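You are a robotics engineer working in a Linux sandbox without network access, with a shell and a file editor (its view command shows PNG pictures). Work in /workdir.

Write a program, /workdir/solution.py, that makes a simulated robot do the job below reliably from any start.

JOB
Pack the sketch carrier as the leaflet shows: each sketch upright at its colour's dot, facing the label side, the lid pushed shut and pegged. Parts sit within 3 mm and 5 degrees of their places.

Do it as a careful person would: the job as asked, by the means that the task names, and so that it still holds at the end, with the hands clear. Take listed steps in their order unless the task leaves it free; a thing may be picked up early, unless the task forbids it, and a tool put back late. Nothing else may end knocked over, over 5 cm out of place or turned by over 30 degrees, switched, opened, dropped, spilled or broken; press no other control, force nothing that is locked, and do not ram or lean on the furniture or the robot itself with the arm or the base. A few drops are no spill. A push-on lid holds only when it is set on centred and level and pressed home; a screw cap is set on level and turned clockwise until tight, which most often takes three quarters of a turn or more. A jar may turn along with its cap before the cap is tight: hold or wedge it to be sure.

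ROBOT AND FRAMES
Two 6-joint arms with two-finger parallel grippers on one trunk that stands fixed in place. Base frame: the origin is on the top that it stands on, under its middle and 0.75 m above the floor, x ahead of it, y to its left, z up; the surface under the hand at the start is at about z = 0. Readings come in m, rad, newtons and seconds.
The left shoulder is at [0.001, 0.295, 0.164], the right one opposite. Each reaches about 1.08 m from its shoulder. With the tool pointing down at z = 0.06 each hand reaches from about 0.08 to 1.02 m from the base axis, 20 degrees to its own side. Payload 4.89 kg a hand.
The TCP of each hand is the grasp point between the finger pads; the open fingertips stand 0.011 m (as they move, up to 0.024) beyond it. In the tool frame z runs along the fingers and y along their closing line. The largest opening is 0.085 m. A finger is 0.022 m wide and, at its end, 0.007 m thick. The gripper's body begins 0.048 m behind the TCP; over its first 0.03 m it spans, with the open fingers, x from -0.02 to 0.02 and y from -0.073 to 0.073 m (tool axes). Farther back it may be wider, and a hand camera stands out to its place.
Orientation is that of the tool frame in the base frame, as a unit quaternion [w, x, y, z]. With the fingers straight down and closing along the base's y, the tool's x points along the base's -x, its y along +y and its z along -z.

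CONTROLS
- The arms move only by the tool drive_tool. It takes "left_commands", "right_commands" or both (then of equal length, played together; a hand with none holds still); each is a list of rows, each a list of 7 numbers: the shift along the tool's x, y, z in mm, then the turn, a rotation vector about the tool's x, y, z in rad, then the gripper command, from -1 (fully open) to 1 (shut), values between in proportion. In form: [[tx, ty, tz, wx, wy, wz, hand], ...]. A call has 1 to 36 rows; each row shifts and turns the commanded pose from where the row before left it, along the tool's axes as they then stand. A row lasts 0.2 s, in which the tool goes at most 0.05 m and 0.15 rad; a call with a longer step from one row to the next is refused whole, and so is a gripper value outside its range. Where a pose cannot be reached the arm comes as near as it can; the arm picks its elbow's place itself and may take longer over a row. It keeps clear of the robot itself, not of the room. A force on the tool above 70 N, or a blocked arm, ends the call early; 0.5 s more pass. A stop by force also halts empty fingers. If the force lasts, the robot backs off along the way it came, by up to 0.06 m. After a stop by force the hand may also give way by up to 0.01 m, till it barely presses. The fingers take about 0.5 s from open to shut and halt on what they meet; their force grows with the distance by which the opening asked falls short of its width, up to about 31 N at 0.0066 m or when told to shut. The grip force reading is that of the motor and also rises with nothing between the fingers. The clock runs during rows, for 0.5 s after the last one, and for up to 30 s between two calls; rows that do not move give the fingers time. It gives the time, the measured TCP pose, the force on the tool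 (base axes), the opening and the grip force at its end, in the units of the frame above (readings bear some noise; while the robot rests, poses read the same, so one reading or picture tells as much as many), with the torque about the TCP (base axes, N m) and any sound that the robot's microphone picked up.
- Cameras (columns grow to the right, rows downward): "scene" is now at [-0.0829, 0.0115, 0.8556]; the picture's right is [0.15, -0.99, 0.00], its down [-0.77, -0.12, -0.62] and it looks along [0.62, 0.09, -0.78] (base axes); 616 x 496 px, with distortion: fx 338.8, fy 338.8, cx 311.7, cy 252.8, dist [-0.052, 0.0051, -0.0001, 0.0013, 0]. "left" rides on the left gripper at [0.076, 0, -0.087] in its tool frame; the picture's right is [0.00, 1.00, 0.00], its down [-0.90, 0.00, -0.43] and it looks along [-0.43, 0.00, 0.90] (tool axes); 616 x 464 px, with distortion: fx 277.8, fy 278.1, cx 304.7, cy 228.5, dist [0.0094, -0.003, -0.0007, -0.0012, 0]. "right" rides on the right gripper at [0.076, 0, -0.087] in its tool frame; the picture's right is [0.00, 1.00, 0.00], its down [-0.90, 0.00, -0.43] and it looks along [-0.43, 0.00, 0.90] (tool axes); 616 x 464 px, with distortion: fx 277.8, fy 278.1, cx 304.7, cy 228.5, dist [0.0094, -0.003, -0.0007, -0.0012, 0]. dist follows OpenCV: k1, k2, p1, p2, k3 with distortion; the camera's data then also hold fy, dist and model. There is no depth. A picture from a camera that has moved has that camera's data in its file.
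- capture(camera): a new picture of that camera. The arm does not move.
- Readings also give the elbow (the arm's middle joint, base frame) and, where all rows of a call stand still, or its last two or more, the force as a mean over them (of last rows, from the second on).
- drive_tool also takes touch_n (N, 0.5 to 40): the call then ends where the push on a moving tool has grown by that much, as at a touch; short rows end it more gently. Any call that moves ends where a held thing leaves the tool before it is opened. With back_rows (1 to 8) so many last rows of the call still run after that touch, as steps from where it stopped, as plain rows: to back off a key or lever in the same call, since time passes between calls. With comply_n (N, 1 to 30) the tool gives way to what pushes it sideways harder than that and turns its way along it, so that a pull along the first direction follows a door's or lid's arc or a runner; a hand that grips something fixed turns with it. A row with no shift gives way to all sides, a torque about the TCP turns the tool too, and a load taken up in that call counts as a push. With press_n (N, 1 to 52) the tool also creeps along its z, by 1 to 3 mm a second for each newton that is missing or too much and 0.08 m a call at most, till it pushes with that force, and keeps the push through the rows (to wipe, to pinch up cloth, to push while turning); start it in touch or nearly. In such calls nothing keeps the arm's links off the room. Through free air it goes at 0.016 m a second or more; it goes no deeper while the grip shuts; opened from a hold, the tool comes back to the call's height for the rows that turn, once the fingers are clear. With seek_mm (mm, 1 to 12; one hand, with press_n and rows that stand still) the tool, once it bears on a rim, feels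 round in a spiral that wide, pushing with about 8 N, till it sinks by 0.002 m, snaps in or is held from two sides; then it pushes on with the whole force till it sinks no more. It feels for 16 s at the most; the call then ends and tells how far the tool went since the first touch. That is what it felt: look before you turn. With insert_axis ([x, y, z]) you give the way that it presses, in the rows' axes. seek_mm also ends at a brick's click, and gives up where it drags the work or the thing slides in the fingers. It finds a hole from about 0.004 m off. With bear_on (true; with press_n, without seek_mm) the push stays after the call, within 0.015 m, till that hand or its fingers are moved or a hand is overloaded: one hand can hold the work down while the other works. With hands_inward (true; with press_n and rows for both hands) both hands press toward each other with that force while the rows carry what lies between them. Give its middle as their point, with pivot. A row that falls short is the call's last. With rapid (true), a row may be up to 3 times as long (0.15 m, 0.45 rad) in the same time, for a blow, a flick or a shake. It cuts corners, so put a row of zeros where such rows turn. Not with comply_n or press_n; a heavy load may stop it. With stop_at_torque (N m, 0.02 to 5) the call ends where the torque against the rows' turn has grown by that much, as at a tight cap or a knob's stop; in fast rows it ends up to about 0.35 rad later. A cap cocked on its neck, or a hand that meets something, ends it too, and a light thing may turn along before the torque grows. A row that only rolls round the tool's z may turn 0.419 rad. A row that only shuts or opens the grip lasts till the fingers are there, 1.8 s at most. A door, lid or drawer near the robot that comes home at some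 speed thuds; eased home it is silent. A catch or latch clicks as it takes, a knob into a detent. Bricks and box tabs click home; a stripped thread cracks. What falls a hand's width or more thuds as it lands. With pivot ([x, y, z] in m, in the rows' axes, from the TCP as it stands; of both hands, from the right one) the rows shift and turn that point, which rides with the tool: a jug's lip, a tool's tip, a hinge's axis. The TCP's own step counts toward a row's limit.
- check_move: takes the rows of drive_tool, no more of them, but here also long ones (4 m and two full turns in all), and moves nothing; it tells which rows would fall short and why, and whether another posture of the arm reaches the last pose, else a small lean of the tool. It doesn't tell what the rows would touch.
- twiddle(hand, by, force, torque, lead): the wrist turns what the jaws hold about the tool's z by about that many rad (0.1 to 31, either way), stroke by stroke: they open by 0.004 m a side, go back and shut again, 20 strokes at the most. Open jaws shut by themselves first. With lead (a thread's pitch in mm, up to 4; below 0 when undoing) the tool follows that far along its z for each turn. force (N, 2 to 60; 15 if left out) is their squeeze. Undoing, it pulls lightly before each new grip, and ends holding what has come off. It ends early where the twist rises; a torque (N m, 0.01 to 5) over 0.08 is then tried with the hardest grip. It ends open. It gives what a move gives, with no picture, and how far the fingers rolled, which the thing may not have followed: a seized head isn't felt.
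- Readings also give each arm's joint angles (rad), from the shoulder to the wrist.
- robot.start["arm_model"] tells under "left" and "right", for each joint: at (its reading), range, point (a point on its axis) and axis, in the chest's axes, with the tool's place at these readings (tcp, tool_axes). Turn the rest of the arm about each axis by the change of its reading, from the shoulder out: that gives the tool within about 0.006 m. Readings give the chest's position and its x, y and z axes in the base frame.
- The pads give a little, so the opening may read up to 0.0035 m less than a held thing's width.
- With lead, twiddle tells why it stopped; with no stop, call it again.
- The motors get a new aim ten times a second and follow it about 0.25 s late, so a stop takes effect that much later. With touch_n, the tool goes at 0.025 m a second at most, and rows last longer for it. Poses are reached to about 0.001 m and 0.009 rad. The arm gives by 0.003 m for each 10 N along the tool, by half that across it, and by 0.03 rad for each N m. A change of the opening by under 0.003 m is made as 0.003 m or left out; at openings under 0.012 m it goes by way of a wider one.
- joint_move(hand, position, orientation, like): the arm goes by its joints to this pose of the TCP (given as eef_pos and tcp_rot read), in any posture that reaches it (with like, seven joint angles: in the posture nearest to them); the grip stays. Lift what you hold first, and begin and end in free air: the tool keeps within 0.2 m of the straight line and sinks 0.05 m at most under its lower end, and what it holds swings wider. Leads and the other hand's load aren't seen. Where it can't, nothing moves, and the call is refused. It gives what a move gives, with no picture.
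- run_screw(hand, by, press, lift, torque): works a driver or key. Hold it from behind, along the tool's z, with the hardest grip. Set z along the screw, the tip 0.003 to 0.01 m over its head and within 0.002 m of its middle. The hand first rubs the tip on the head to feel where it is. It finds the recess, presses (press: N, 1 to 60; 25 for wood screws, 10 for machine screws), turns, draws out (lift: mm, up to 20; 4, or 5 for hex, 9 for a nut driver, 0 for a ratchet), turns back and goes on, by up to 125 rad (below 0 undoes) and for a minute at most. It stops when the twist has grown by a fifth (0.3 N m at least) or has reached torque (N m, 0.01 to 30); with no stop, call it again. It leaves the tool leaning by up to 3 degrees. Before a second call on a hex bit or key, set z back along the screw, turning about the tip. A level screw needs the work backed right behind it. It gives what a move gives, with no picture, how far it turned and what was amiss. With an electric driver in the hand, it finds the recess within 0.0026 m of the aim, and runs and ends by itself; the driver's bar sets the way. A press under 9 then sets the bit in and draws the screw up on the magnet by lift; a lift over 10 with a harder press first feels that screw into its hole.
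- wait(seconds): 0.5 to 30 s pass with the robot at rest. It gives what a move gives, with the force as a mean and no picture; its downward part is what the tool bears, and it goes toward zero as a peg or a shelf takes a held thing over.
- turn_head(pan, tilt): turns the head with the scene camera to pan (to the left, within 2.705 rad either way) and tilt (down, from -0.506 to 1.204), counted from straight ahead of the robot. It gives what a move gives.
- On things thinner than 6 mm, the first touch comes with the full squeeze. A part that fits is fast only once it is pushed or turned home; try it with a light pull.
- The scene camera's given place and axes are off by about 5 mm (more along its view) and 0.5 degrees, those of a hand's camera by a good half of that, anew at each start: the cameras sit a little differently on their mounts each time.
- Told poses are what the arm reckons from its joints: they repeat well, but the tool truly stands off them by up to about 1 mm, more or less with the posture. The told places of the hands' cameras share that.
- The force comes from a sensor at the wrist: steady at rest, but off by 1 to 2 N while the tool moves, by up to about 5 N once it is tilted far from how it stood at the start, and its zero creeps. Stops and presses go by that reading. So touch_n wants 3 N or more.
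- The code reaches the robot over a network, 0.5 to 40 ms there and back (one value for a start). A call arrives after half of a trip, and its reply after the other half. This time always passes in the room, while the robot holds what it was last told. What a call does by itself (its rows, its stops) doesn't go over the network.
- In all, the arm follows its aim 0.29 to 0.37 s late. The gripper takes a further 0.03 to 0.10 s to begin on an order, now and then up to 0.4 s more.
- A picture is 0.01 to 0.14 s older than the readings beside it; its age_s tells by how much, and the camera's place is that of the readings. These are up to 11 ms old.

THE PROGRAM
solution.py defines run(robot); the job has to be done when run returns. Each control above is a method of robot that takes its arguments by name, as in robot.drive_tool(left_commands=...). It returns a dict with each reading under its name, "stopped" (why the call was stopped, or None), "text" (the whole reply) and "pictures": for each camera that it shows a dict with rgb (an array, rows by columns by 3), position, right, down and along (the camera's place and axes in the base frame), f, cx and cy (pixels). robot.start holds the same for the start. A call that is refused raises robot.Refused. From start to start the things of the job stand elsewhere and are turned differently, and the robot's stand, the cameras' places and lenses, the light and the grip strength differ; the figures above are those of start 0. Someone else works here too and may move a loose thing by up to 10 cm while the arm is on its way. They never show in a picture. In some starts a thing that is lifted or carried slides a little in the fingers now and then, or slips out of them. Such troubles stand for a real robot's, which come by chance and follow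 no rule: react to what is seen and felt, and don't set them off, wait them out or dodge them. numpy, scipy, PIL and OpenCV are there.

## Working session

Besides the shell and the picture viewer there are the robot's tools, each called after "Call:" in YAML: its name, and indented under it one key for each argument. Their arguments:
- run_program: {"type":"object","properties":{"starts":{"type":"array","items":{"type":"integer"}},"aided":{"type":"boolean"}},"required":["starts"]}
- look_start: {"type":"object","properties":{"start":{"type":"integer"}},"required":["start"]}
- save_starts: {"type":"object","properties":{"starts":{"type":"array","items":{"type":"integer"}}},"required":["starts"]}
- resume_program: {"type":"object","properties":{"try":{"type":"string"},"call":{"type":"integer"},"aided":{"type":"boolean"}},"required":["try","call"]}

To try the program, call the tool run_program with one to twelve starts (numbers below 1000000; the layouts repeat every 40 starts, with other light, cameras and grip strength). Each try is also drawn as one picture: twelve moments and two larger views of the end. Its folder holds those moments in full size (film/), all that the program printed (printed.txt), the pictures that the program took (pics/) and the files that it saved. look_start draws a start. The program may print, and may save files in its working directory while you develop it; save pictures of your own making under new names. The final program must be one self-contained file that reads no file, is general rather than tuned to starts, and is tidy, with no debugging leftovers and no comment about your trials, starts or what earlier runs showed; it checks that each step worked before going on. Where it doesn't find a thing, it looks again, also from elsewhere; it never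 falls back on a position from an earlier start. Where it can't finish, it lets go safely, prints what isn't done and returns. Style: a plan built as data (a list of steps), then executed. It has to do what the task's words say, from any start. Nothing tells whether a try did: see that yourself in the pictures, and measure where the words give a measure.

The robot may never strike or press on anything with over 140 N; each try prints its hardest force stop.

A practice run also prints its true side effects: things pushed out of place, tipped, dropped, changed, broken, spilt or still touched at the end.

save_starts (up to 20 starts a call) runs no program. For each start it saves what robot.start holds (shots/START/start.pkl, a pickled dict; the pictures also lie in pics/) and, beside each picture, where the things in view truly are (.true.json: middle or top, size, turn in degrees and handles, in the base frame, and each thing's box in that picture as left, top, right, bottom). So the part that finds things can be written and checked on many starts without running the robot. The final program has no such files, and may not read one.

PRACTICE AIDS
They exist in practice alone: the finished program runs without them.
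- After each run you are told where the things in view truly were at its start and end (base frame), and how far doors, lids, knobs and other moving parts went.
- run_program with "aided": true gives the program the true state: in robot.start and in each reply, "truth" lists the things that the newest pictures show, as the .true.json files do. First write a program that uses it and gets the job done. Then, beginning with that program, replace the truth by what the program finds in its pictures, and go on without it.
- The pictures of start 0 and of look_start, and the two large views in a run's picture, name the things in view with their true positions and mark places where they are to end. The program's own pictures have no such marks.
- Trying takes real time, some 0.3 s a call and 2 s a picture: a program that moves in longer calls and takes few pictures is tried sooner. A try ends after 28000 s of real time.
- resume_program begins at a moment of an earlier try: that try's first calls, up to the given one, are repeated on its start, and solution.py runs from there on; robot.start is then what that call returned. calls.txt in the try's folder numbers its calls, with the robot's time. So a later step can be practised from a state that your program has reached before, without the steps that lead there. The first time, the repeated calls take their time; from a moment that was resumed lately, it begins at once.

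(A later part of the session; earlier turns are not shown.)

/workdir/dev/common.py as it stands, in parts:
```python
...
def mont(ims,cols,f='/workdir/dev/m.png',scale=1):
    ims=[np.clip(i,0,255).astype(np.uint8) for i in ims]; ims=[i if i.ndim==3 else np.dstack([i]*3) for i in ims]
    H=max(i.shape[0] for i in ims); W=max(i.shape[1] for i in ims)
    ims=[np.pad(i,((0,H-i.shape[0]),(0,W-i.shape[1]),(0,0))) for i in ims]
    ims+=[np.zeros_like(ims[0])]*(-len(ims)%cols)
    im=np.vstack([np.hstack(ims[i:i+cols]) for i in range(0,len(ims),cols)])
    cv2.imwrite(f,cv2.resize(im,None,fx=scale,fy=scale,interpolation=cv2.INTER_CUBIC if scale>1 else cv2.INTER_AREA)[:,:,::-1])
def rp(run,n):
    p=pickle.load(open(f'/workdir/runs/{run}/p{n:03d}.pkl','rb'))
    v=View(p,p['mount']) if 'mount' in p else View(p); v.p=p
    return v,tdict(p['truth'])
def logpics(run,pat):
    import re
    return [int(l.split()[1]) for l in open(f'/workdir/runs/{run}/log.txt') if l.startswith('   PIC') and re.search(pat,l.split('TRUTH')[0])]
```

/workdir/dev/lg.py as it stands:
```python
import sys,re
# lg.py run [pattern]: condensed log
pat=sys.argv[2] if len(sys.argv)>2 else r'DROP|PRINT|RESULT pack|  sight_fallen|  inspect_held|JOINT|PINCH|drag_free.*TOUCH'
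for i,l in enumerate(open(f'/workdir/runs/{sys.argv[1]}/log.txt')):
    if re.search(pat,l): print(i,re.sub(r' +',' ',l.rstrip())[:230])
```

```bash
cd /workdir; for s in 9 11 14; do echo == $s; python3 dev/lg.py 052_start$s 'DROP|PRINT|  sight_fallen|PINCH|drag_free.*TOUCH|CHECK|blocked' | cut -c1-170 | head -14; done; echo == 33;  python3 dev/lg.py 052_start33 'DROP|PRINT|  sight_fallen|PINCH|drag_free.*TOUCH|left the tool|  inspect_held \[|TRUTH.*pink' | sed -E 's/PIC.*TRUTH.*(pink [^;]*).*/\1/' | cut -c1-150
```

```text
== 9
113 DROP right 3 [ 502.7 -270.5 195.3]
115 PRINT pack the blue sketch: it slipped out of the right hand
173  sight_fallen [ 440.6 -270.9 12.6] y163.8 t89.7,-0.1
174 PRINT pack the blue sketch: there is no room for the fingers round it
211  sight_fallen [ 440.4 -270.9 12.4] y-26.5 t89.7,0.1
212 PRINT pack the blue sketch: there is no room for the fingers round it
227 DROP left 10 [560.6 -62.4 240. ]
229 PRINT pack the green sketch: it slipped out of the left hand
284 DROP left 2 [681. 232.1 240. ]
286 PRINT pack the purple sketch: it slipped out of the left hand
328  sight_fallen [642.2 256.1 25.9] y-10.4 t76.0,-2.2
329  PINCH left merit 4.4 open 23.8 back [-61.1 24.8 75.2]
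421  sight_fallen [ 440.5 -270.9 12.6] y168.3 t89.9,-0.0
422 PRINT pack the blue sketch: there is no room for the fingers round it
== 11
49 DROP right 3 [ 562.4 -319.7 195.3]
51 PRINT pack the pink sketch: it slipped out of the right hand
102 DROP left 2 [452.8 255.8 173. ]
104 PRINT pack the yellow sketch: it slipped out of the left hand
166  sight_fallen [380.7 255.7 11.8] y-178.3 t77.5,0.3
167 PRINT pack the yellow sketch: there is no room for the fingers round it
203  sight_fallen [380.8 255.7 11.6] y-177.5 t77.0,0.5
204 PRINT pack the yellow sketch: there is no room for the fingers round it
368  sight_fallen [380.7 255.5 11.6] y-179.3 t77.5,0.1
369 PRINT pack the yellow sketch: there is no room for the fingers round it
405  sight_fallen [380.6 255.7 11.8] y-177.2 t77.4,0.6
406 PRINT pack the yellow sketch: there is no room for the fingers round it
442  sight_fallen [380.3 255.6 11.9] y179.9 t77.3,-0.0
443 PRINT pack the yellow sketch: there is no room for the fingers round it
== 14
113 DROP right 4 [ 452.1 -220.4 217.7]
115 PRINT pack the blue sketch: it slipped out of the right hand
173  sight_fallen [ 389.9 -220.3 12.6] y9.2 t89.6,-0.1
174 PRINT pack the blue sketch: there is no room for the fingers round it
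211  sight_fallen [ 389.8 -220.2 12.6] y1.3 t89.6,-0.0
212 PRINT pack the blue sketch: there is no room for the fingers round it
290 DROP left 4 [672.5 355.7 217.7]
292 PRINT pack the purple sketch: it slipped out of the left hand
330  sight_fallen [618.7 352.7 21.1] y179.5 t78.4,-0.1
331  PINCH left merit -13.3 open 23.0 back [55.1 0.2 83.4]
332  450.4 l pinch_raised_edge/close_on/close_on [680.6 299.1 65.3] e[ 0.2 -1.5 36. ] r[-0.1 0.3 -0.2] F[-0.7 -2.1 -1.3] gap22.8 stopped in row 19 (left hand): the arm wa
333 PRINT pack the purple sketch: stopped in row 19 (left hand): the arm was blocked (upper arm on something outside); the commanded pose is now the measured one
369  sight_fallen [618.7 352.7 21.3] y179.3 t78.4,-0.1
370  PINCH left merit -16.7 open 23.0 back [55.1 0.2 83.5]
== 33
3  pink [ 661. -270. 56.] y90.0 t2
49 DROP right 2 [ 662.9 -269.5 173. ]
50  57.0 r take_standing/lift [ 662.9 -269.5 240. ] e[ -0. -0.3 -22.4] r[-0.2 0. 0. ] F[-0.5 0.5 -1.3] gap0.0 injected: the held thing left the tool
51 PRINT pack the pink sketch: it slipped out of the right hand
56  pink [ 613. -267. 22.] y90.0 t103
121  sight_fallen [ 613.2 -265.9 22.6] y-179.4 t76.4,0.2
122  PINCH right merit -5.9 open 26.0 back [52.1 -0.7 85.3]
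127 PRINT pack the pink sketch: the fingers met something on their way in
164  sight_fallen [ 613.1 -265.7 22.7] y-179.1 t76.2,0.3
165  PINCH right merit -5.4 open 26.0 back [51.9 -0.7 85.5]
174  pink [644. 137. 197.] y90.0 t136
175  inspect_held [57.8 -0. 56.7] top[ 0.6 -0. 100. ] guess [53.8 -0. 55.8] [ 0. -0. 100.]
177  235.2 r hand_over [645. 57.2 199.2] e[ 0.4 -0.6 64.7] r[-0.2 0. 0.1] F[-1.6 -0.1 0.5] gap0.0 stopped in row 27 (right hand): the held thing left 
178 PRINT pack the pink sketch: it slipped out of the right hand
183  pink [649. 207. 51.] y-75.0 t151
226  293.6 r take_standing/lift [ 550.7 -269.6 240. ] e[-0.5 0.2 -0.5] r[-0.3 0. 0. ] F[-0.5 0.1 -0.9] gap0.0 stopped in row 6 (right hand): the held 
227 PRINT pack the blue sketch: it slipped out of the right hand
280  pink [630. 206. 15.] y-49.0 t92
311 DROP right 0 [ 770.2 -269. 240.1]
312  401.2 r insert_sketch/watch_carrier [590.2 -60.9 240. ] e[ 128.6 -148.3 0.2] r[-0.1 -0.1 -1. ] F[ 0.2 0.3 -0.2] gap0.0 injected: the held thing l
313 PRINT pack the orange sketch: it slipped out of the right hand
332 DROP right 2 [ 770.8 -269.8 173. ]
333  430.6 r take_standing/lift [ 770.8 -269.8 240. ] e[ -0.4 0.5 -23.4] r[ 0.1 -0.1 -0.1] F[-1. 0.2 -1.2] gap0.0 injected: the held thing left the to
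334 PRINT pack the orange sketch: it slipped out of the right hand
445  sight_fallen [630.8 206.9 15.5] y178.4 t88.0,1.4
455  PINCH left merit 4.9 open 17.8 back [55.8 50. 66.2]
466  pink [651. 136. 196.] y-90.0 t141
470  pink [651. 131. 201.] y90.0 t129
471  inspect_held [42.5 -0. 55.7] top[-11.1 0. 99.4] guess [45. 0. 54.4] [ 0. -0. -100.]
483  pink [652. 135. 200.] y90.0 t135
484  inspect_held [ 2.4 -0. 66. ] top[100. -0. -0.] guess [ 0. 0. 67.5] [100. -0. -0.]
494  727.0 l inspect_held [651.2 171.5 235.4] e[0.4 0.2 4.4] r[ 0.1 -85.7 -86.1] F[-1. 0.1 0.5] gap0.0 stopped in row 10 (left hand): the held thing l
495 PRINT pack the pink sketch: it slipped out of the left hand
500  pink [706. 91. 16.] y155.0 t90
535  sight_fallen [707. 92.1 16.8] y45.0 t89.7,0.1
537  784.4 l pinch_fallen/drag_free [717.6 102.8 32.2] e[-0.7 -0.1 9.4] r[0.2 0. 0.2] F[0.2 0.2 1.1] gap0.0 TOUCH
542  pink [670. 100. 16.] y156.0 t90
562  sight_fallen [670.4 100.2 17. ] y58.7 t89.6,-0.0
564  832.1 l pinch_fallen/drag_free [678.2 113. 32.4] e[ 0.6 -0.3 9.2] r[-0.1 -0.2 -0.1] F[0.4 0.7 0.9] gap0.0 TOUCH
569  pink [641. 117. 15.] y157.0 t89
589  sight_fallen [642.1 117.3 15.9] y171.2 t87.8,2.1
595  908.4 l pinch_fallen/drag_free [627.2 119.6 30.9] e[ 0.6 -0.6 9.4] r[0. 0. 0.3] F[0.3 0.3 1.3] gap0.0 TOUCH
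598 PRINT pack the pink sketch: there is no room for the fingers round it
601  pink [611. 143. 14.] y157.0 t89
636  sight_fallen [611.5 143.4 15.4] y167.2 t88.2,1.8
642  PINCH right merit 2.7 open 23.8 back [-22.5 -45.3 86.3]
650 1009.4 r lift [550.1 139.4 290. ] e[ -0.2 -0.6 -66.4] r[ 0. 0.1 -0.1] F[-0.8 0.3 -0.4] gap0.0 stopped in row 5 (right hand): the held thing left t
651 PRINT pack the pink sketch: it slipped out of the right hand
655 PRINT Not done: pack the pink sketch; slide the lid shut; peg the lid; take the hands away
```

```bash
cd /workdir/dev; python3 - <<'E'
from common import *
ims=[]
for s in (9,11,14,33):
    run=f'052_start{s}'
    ims.append(rp(run,logpics(run,'sight_fallen')[-1])[0].rgb)
    ims.append(rp(run,logpics(run,'scene')[-1])[0].rgb)
mont([ims[i] for i in (0,2,4,6,1,3,5,7)],4,scale=0.7)
E
```

```text
(no output)
```

View /workdir/dev/m.png

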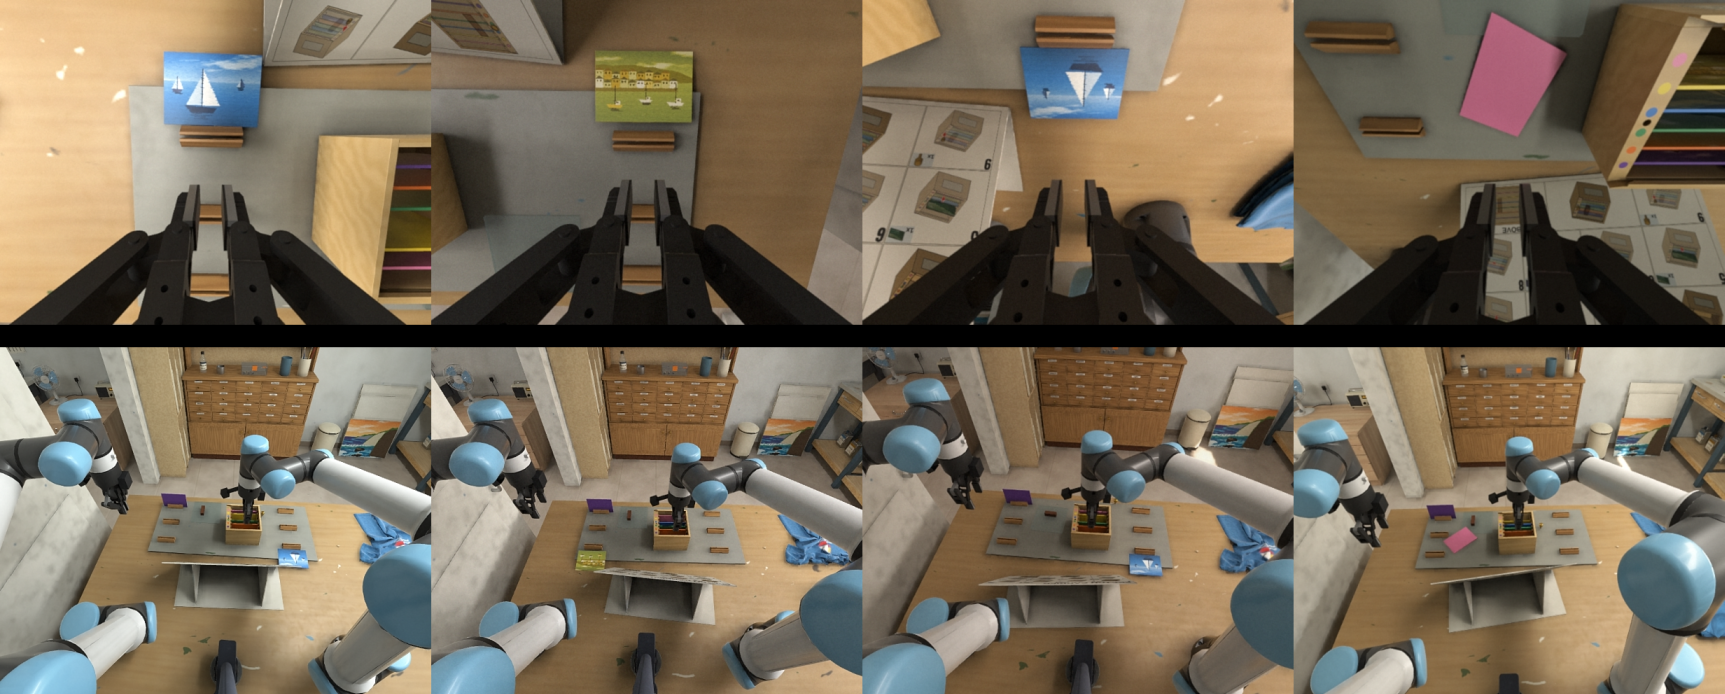

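```bash
cd /workdir; wc -l src/*.py; cat src/j_room.py
```

```text
  107 src/a_head.py
  165 src/b_view.py
  106 src/c_carrier.py
  288 src/d_sketch.py
   82 src/e_lid.py
   92 src/f_peg.py
   87 src/g_arm.py
  172 src/h_hand.py
   92 src/i_job.py
   66 src/j_room.py
  136 src/k_sketches.py
  299 src/l_fallen.py
  314 src/m_lidpeg.py
   46 src/n_plan.py
 2052 total


# ---------------------------------------------------------------- keeping clear of things

def box_points(pose, half, spacing=0.007):
    grid = np.meshgrid(*(np.linspace(-size, size, 2 + int(2 * size / spacing)) for size in half))
    return pose.point(np.stack(grid, -1).reshape(-1, 3))


def carrier_points(job):
    walls = []
    for yaw, top in [(0, RIM_Z), (90, RAIL_Z), (180, RIM_Z), (270, RIM_Z)]:
        wall = job.carrier * flat_pose(0, 0, yaw) * Pose([CARRIER_HALF - 0.003, 0, (top + BOARD_Z) / 2])
        walls.append(box_points(wall, [0.003, CARRIER_HALF, (top - BOARD_Z) / 2]))
    return np.concatenate(walls)


def handle_points(lid):
    return box_points(lid.raised(-HANDLE_HALF[2]), HANDLE_HALF)


def obstacle_points(job, name, near):
    """Points near a place on the carrier, the leaflet, the lid's handle, the socket, the stands and all sketches but the named one."""
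    leaflet = Pose(job.carrier.origin + [-0.18, 0.03, 0.135], about("y", -17))
    points = [carrier_points(job), box_points(leaflet, [0, 0.27, 0.14], 0.02)]
    if job.lid is not None and name != "lid":
        points.append(handle_points(job.lid))
    if job.socket is not None:
        points += [job.socket.point(np.c_[SOCKET_RADIUS * COMPASS.T, np.full(len(COMPASS.T), z)]) for z in (0, -0.007, -0.014)]
    for other, stand in job.stands.items():
        points.append(box_points(stand.at_height(STAND_TOP_Z - 0.005), [0.012, 0.035, 0.005]))
        if other != name:
            points.append(box_points(job.carrier * slot_of(other) if other in job.packed else stand, SKETCH_HALF * [0, 1, 1]))
    points = np.concatenate(points)
    return points[np.linalg.norm(points - near, axis=1) < 0.35]


def finger_reach(opening):
    """How far the fingertips stand beyond the TCP."""
    return 0.024 - 0.013 * (opening / 0.085) ** 2


def gripper_boxes(opening):
    """The middles and half sizes of boxes round the fingers, their links, the body, the wrist and the camera."""
    tip, half = finger_reach(opening), opening / 2
    x, width, length, first, last = np.array([
        (0, 0.011, half + 0.008, tip - 0.03, tip), (0, 0.012, half + 0.018, tip - 0.043, tip - 0.03),
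        (0, 0.02, half + 0.032, tip - 0.065, tip - 0.043), (0, 0.02, min(half + 0.042, 0.073), tip - 0.08, tip - 0.065),
        (0, 0.02, 0.067, -0.095, tip - 0.08), (0, 0.04, 0.043, -0.16, -0.063), (0, 0.06, 0.06, -0.34, -0.16),
        (0.07, 0.026, 0.03, -0.125, -0.075)]).T
    return np.c_[x, 0 * x, (first + last) / 2], np.c_[width, length, (last - first) / 2]


def gripper_points(tool, opening):
    return np.concatenate([box_points(tool * Pose(middle), half, 0.015) for middle, half in zip(*gripper_boxes(opening))])


def clearance(points, tool, opening):
    """How far the gripper would be from the points."""
    local = tool.inverse().point(points)
    return min((np.abs(local - middle) - half).max(1).min(initial=1.0) for middle, half in zip(*gripper_boxes(opening)))


def lowest_gripper_z(tool, opening):
    middles, halves = gripper_boxes(opening)
    return (tool.point(middles)[:, 2] - halves @ np.abs(tool.axes[2])).min()
```

```bash
cd /workdir; cat src/l_fallen.py
```

```text
# ---------------------------------------------------------------- picking up a fallen sketch
# Its edges are counted in quarter turns from the picture's top.

SURE = 0.68
SLANTS = [(0, 0.016), (15, 0.014), (25, 0.012), (35, 0.014), (35, 0.011), (45, 0.012), (45, 0.009)]
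TIP_UP, CARRY_Z = 25, 0.29
Pinch = namedtuple("Pinch", "merit pose opening held")
Tilting = namedtuple("Tilting", "merit pose press edge pinches")
Drag = namedtuple("Drag", "merit press end")


def edge_frame(sketch, edge):
    """The frame in the middle of an edge, with z pointing away from the sketch."""
    return sketch * Pose(np.zeros(3), about("x", 90 * edge)) * Pose(UP * SKETCH_HALF[2 - edge % 2])


def turned_up(sketch):
    return sketch if sketch.axes[2, 0] > 0 else sketch * flat_pose(0, 0, 180)


def sight_in_carrier(job, name):
    """The pose in which a dropped sketch would be in the carrier, and how sure it is that it's there."""
    hand = job.use(job.hand_for(job.stands[name].origin))
    views = [hand.look_from(job.carrier * Pose([x, -0.01, 0.27], pointing(-90)), opening=0.015) for x in (-0.09, -0.03, 0.03, 0.09)]
    job.see_carrier(views[-1])
    sketch, sureness = find_in_carrier(views, name, job.carrier)
    return turned_up(sketch), sureness


def fallen_spots(job, name):
    """Rough poses of a dropped sketch, from pictures of ever more of the space that it may have got to."""
    stand, carrier = job.stands[name].origin, job.carrier.origin
    lost_at, midway = job.lost_at.get(name, stand) * [1, 1, 0], (stand + carrier) / 2
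    looks = [(lost_at, lean) for lean in ([0, 0], [0.5, 0], [-0.5, 0])] + [(midway, lean) for lean in ([0, 0], [0, 0.6], [0, -0.6])]
    for point, lean in looks + [(stand + share * (carrier - stand), [0, 0]) for share in (0.9, -0.3, 1.6)]:
        hand = job.use(job.hand_for(point))
        pose = hand.facing(point, [*lean, 1], 0.4)
        if pose is not None:
            view = hand.look_from(pose, opening=0.015)
            job.see_carrier(view)
            sketch, sureness = find_fallen(view, name, job.faces[name], point, 0.22)
            if sureness > 0.5:
                yield sketch


def sight_fallen(job, name, sketch, obstacles):
    """The sketch's pose from two close looks that agree; or None."""
    hand, fits = job.use(job.hand_for(sketch.origin)), []
    for aside in [(0, 0), (0.6, 0), (-0.6, 0), (0, 0.6), (0, -0.6)]:
        pose = hand.facing(sketch.origin, turned_up(sketch).axes[:, 0] + [*aside, 1], 0.25)
        if pose is None or clearance(obstacles, pose, 0.015) < 0.015:
            continue
        seen, sureness = find_fallen(hand.look_from(pose, opening=0.015), name, job.faces[name], sketch.origin, 0.06, [sketch])
        if sureness < SURE:
            continue
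        sketch = turned_up(seen)
        for earlier in fits:
            for miss in ways_up(earlier.inverse() * sketch):
                if np.linalg.norm(miss.origin) < 0.005 and np.linalg.norm(turn_of(miss.axes)) < 0.12:
                    return earlier.nudged(np.r_[miss.origin, turn_of(miss.axes)] / 2)
        fits.append(sketch)
    return None


def drawback(job, pose):
    """Grows with earlier goes from about this pose, and with a wrist so far ahead that the upper arm leans over the leaflet."""
    def likeness(tried, back, spread):
        apart = np.linalg.norm(pose.backed(back).origin - tried.backed(back).origin)
        return np.exp(-(apart / spread) ** 2) * (pose.axes[:, 1] @ tried.axes[:, 1]) ** 4

    again = sum(0.01 * likeness(tried, 0.1, 0.05) + 0.035 * likeness(tried, -0.02, 0.02) for tried in job.tried)
    return again + 0.1 * max(0, pose.backed(0.26).origin[0] - job.carrier.origin[0] - 0.15)


def best_first(options, count=20):
    return sorted(options, key=lambda option: -option.merit)[:count]


def untried(options):
    return [option for option in best_first(options) if option.merit > -0.025]


def pinches(job, sketch, obstacles):
    """Ways to get one finger under a raised edge and the other over it, with the tool steeper than the sketch."""
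    for edge, offset, (slant, depth) in itertools.product(range(4), (0, 0.36, -0.36, 0.72, -0.72, 0.86, -0.86), SLANTS):
        wedge = depth * np.tan(np.radians(slant))
        opening = wedge + SKETCH_THICKNESS + 0.011
        frame = edge_frame(sketch, edge) * Pose([0, offset * SKETCH_HALF[1 + edge % 2], 0])
        for yaw in (-90, 90):
            grip = Pose(UP * (finger_reach(opening) - depth), pointing(yaw))
            pose = frame * Pose(np.zeros(3), about("y", slant)) * grip.shifted([wedge / 2, 0, 0])
            if pose.axes[2, 2] < -0.5 and lowest_gripper_z(pose, opening) > BOARD_Z + 0.002:
                room = min(clearance(obstacles, pose, opening), clearance(obstacles, pose.backed(0.025), opening), 0.008)
                if room > 0.002:
                    merit = room - 0.00006 * slant + 0.4 * (depth - 0.016) - 0.002 * abs(offset) - drawback(job, pose)
                    yield Pinch(merit, pose, opening, (frame * grip).inverse() * sketch)


def can_pinch(hand, pinch):
    return hand.reaches(pinch.pose.backed(0.025), pinch.pose, pinch.pose.at_height(max(CARRY_Z, pinch.pose.origin[2] + 0.13)))


def close_on(job, hand, pinch):
    job.tried.append(pinch.pose)
    hand.travel(pinch.pose.backed(0.025), pinch.pose, opening=pinch.opening)
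    hand.reach_for(pinch.pose)
    hand.move(opening=0.0, still=4)


def pinch_raised_edge(job, sketch, obstacles):
    """Shuts a hand on a sketch that has an edge off the board; gives the hand and how it holds it, or None."""
    for pinch in untried(pinches(job, sketch, obstacles)):
        hand = job.use(job.hand_for(pinch.pose.backed(0.2).origin))
        if can_pinch(hand, pinch):
            close_on(job, hand, pinch)
            return hand, pinch.held
    return None


def swung(sketch, edge, degrees):
    """The motion that shoves a long edge of a lying sketch a little and raises it, with the opposite edge as the hinge."""
    hinge = edge_frame(sketch, edge) * Pose([-SKETCH_HALF[0], 0, -SKETCH_HEIGHT])
    return hinge * Pose(-UP * (0.003 + 0.00024 * degrees), about("y", degrees)) * hinge.inverse()


def tiltings(job, sketch, obstacles):
    """Ways for one hand to tip up a lying sketch, with a finger on its face and the other against an edge."""
    for edge, offset, yaw in itertools.product((0, 2), (-0.015, 0.015), (-90, 90)):
        frame = edge_frame(sketch, edge) * Pose([SKETCH_HALF[0], offset, -0.0395], about("y", 88))
        press, swing = frame * Pose(UP * finger_reach(0.085), pointing(yaw)), swung(sketch, edge, TIP_UP)
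        room = min(clearance(obstacles, press, 0.085), clearance(obstacles, swing * press, 0.085), 0.008)
        options = best_first(pinches(job, swing * sketch, np.r_[obstacles, gripper_points(swing * press, 0.085)])) if room > 0.002 else []
        if options:
            yield Tilting(room + options[0].merit - drawback(job, swing * press), swing * press, press, edge, options)


def tip_up(job, hand, sketch, tilting):
    """Tips up a lying sketch; gives how much higher than thought it lay."""
    job.tried.append(tilting.pose)
    press = tilting.press
    hand.move(press.raised(0.03), press.raised(0.01), step=0.015)
    if not hand.move(press.raised(-0.015), step=0.002, touch=4) or hand.pose.origin[2] > press.origin[2] + 0.005:
        raise Trouble("the fingers don't come down on it")
    felt = Pose(UP * (hand.pose.origin[2] - press.origin[2]))
    shoved = press.shifted(-0.003 * edge_frame(sketch, tilting.edge).axes[:, 2])
    hand.move(felt * swung(sketch, tilting.edge, 0) * shoved, felt * swung(sketch, tilting.edge, 0) * shoved.raised(-0.005), step=0.003)
    hand.move(*(felt * swung(sketch, tilting.edge, angle) * shoved.raised(-0.005) for angle in np.linspace(5, TIP_UP, 5)), step=0.006)
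    if hand.read("ft_force")[2] < 3:
        raise Trouble("it doesn't tip up")
    return felt.raised(0.002)


def tip_up_and_pinch(job, sketch, obstacles):
    """Lets one hand tip up a sketch that lies flat, and shuts the other on it; gives that hand and how it holds it, or None."""
    options = untried(tiltings(job, sketch, obstacles)) if sketch.axes[2, 0] > 0.99 else []
    for tilting, helper in itertools.product(options, (job.hand_for(sketch.origin), job.other(job.hand_for(sketch.origin)))):
        hand, above = job.other(job.use(helper)), tilting.pose.raised(0.025)
        if not helper.reaches(above, tilting.press, tilting.pose, tilting.pose.backed(0.045)):
            continue
        helper.travel(above, tilting.press, tilting.pose, opening=0.085, still=2)
        pinch = next((pinch for pinch in tilting.pinches if can_pinch(hand, pinch)), None)
        if pinch is not None:
            close_on(job, hand, pinch._replace(pose=tip_up(job, helper, sketch, tilting) * pinch.pose))
            helper.move(helper.aim.backed(0.04), step=0.005)
            helper.park()
            return hand, pinch.held
    return None


def dragged(sketch, shift, obstacles):
    """The pose of a lying sketch after a drag, in which its low side stays down and the other rides on things; None if they bar it."""
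    def in_line_with(pose):
        return np.all(np.abs(pose.inverse().point(obstacles)[:, 1:]) < SKETCH_HALF[1:] + 0.002, 1)

    moved, slope = sketch.shifted(shift), np.degrees(np.arccos(sketch.axes[2, 0]))
    overhead = in_line_with(sketch) & (sketch.inverse().point(obstacles)[:, 0] > 0.008)
    foot = flat_pose(0, 0, heading(-sketch.axes[:, 0])).shifted(moved.point(-SKETCH_HALF * np.sign(sketch.axes[2])))
    props = foot.inverse().point(obstacles[in_line_with(moved) & ~overhead])
    slopes = np.degrees(np.arctan2(props[:, 2], props[:, 0]))
    if len(props) and (slopes.max() > 1.9 * slope or props[slopes.argmax(), 0] < 1.2 * foot.inverse().point(moved.origin)[0]):
        return None
    return foot * Pose(np.zeros(3), about("y", slope - slopes.max(initial=0))) * foot.inverse() * moved


def drags(job, sketch, obstacles):
    """Ways to drag a sketch with shut fingers: to where it can be pinched, or else to where there is more room."""
    uphill = about("z", heading(-sketch.axes[:, 0]))
    for up, aside in itertools.product((0, 0.014, 0.028, -0.04), (0, 0.022, -0.022, 0.044, -0.044)):
        end = dragged(sketch, uphill @ [up, aside, 0], obstacles) if up or aside else None
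        if end is not None:
            room = np.linalg.norm(obstacles - end.origin, axis=1).min(initial=0.2)
            merit = max((pinch.merit for pinch in pinches(job, end, obstacles)), default=room - 1)
            spot = [SKETCH_HALF[0], *(-0.015 * uphill[:, 0] @ sketch.axes[:, 1:])]
            for yaw in (-90, 0, 90, 180):
                poses = [Pose(pose.point(spot), pointing(yaw)).backed(finger_reach(0)) for pose in (sketch, end)]
                if all(clearance(obstacles, pose, 0) > 0.003 for pose in poses):
                    yield Drag(merit - 0.02 * abs(aside), *poses)


def drag_free(job, sketch, obstacles):
    hand = job.use(job.hand_for(sketch.origin))
    drag = next((drag for drag in best_first(drags(job, sketch, obstacles)) if hand.reaches(drag.press, drag.end)), None)
    if drag is None:
        raise Trouble("there is no room for the fingers round it")
    hand.travel(drag.press.raised(0.015), drag.press, drag.end, opening=0.001)
    if hand.move(drag.press.raised(-0.01), step=0.002, touch=4):
        hand.move(hand.aim.shifted(drag.end.origin - drag.press.origin).raised(-0.001), step=0.003, touch=15)
    hand.move(hand.aim.raised(0.03), step=0.01)


def held_out(job, hand, held, yaw):
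    """The pose in which a hand holds a sketch out to the other one."""
    axes = pointing(yaw, 45 * np.sign(yaw) * hand.outward)
    place = [max(job.carrier.origin[0] + 0.03, 0.56), job.carrier.origin[1] + 0.18, 0.2]
    return Pose(place - axes @ held.origin, axes)


def inspect_held(job, hand, name, held):
    """The sketch's pose in the hand's frame, from a look at its painted face by the other hand's camera."""
    other = job.other(hand)
    yaws = sorted((-90, 90), key=lambda yaw: (held_out(job, hand, held, yaw) * held).axes[0, 0])
    for lean, yaw in itertools.product((0.35, 0.7), yaws):
        job.use(hand).travel(held_out(job, hand, held, yaw))
        hand.check_grip()
        guess = hand.pose * held
        pose = other.facing(guess.origin, [-0.9, lean * other.outward, 1], 0.27)
        sketch = None if pose is None else find_held(other.look_from(pose, opening=0.015), job.faces[name], guess)
        if sketch is not None:
            seen = hand.pose.inverse() * sketch
            return Pose(seen.origin * [1, 0, 1], seen.axes)
    raise Trouble("its painted face doesn't show")


def hand_over(job, hand, held):
    """Passes a sketch on, to be taken by its top edge or else by a side; gives its pose in the new grip."""
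    other, offers = job.other(hand), []
    for yaw, edge in itertools.product((-90, 90), range(4)):
        pose = held_out(job, hand, held, yaw)
        frame = edge_frame(pose * held, edge)
        if frame.axes[:, 2] @ unit(UP + [0, other.outward, 0]) > 0.7:
            offers.append((min(edge, 4 - edge), pose, frame.backed(SKETCH_HALF[2]) * SKETCH_GRIP))
    _, pose, grasp = min(offers, key=lambda offer: offer[0])
    job.use(hand).travel(pose)
    other.travel(grasp.backed(0.05), grasp, opening=0.03)
    hand.check_grip()
    other.take(grasp, SKETCH_THICKNESS)
    other.picked_at = grasp.raised(BOARD_Z - lowest_z(pose * held))
    hand.release(0.03, 0.05)
    hand.park()
    return grasp.inverse() * pose * held


def locate_fallen(job, name):
    """The pose of a dropped sketch; the sketches that it may lie against are looked for first."""
    for other in COLOURS:
        if other not in job.stands:
            with contextlib.suppress(Unseen):
                job.stands[other] = sight_standing(job, other, sketch_spots(job, other))[1]
    inside, sureness = sight_in_carrier(job, name)
    lost_over_it = name in job.lost_at and job.on_carrier(job.lost_at[name])
    if sureness < (0.45 if lost_over_it else SURE) or inside.axes[2, 0] > 0.75:
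        for rough in fallen_spots(job, name):
            sketch = sight_fallen(job, name, rough, obstacle_points(job, name, rough.origin))
            if sketch is not None:
                return sketch
    if sureness < SURE / 2:
        raise Unseen("it doesn't show")
    return inside


def pinch_fallen(job, name):
    """Gives a hand that is shut on the dropped sketch, and the sketch's pose in its frame."""
    for _ in range(3):
        sketch = locate_fallen(job, name)
        obstacles = obstacle_points(job, name, sketch.origin)
        taken = pinch_raised_edge(job, sketch, obstacles) or tip_up_and_pinch(job, sketch, obstacles)
        if taken is not None:
            return taken
        drag_free(job, sketch, obstacles)
    job.tried.clear()
    raise Trouble("there is no room for the fingers round it")


def take_fallen(job, name):
    """Picks up a dropped sketch and passes it from hand to hand till one has it by its top edge."""
    hand, held = pinch_fallen(job, name)
    hand.check_grip()
    hand.lift(CARRY_Z, gently=0.06)
    job.tried.clear()
    for _ in range(6):
        held = inspect_held(job, hand, name, held)
        off = held * SKETCH_GRIP
        if np.linalg.norm(off.origin) < 0.005 and np.linalg.norm(turn_of(off.axes)) < 0.05:
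            job.use(hand).picked_at = job.stands[name] * SKETCH_GRIP
            return hand
        hand, held = job.other(hand), hand_over(job, hand, held)
    raise Trouble("it can't be turned upright")
```

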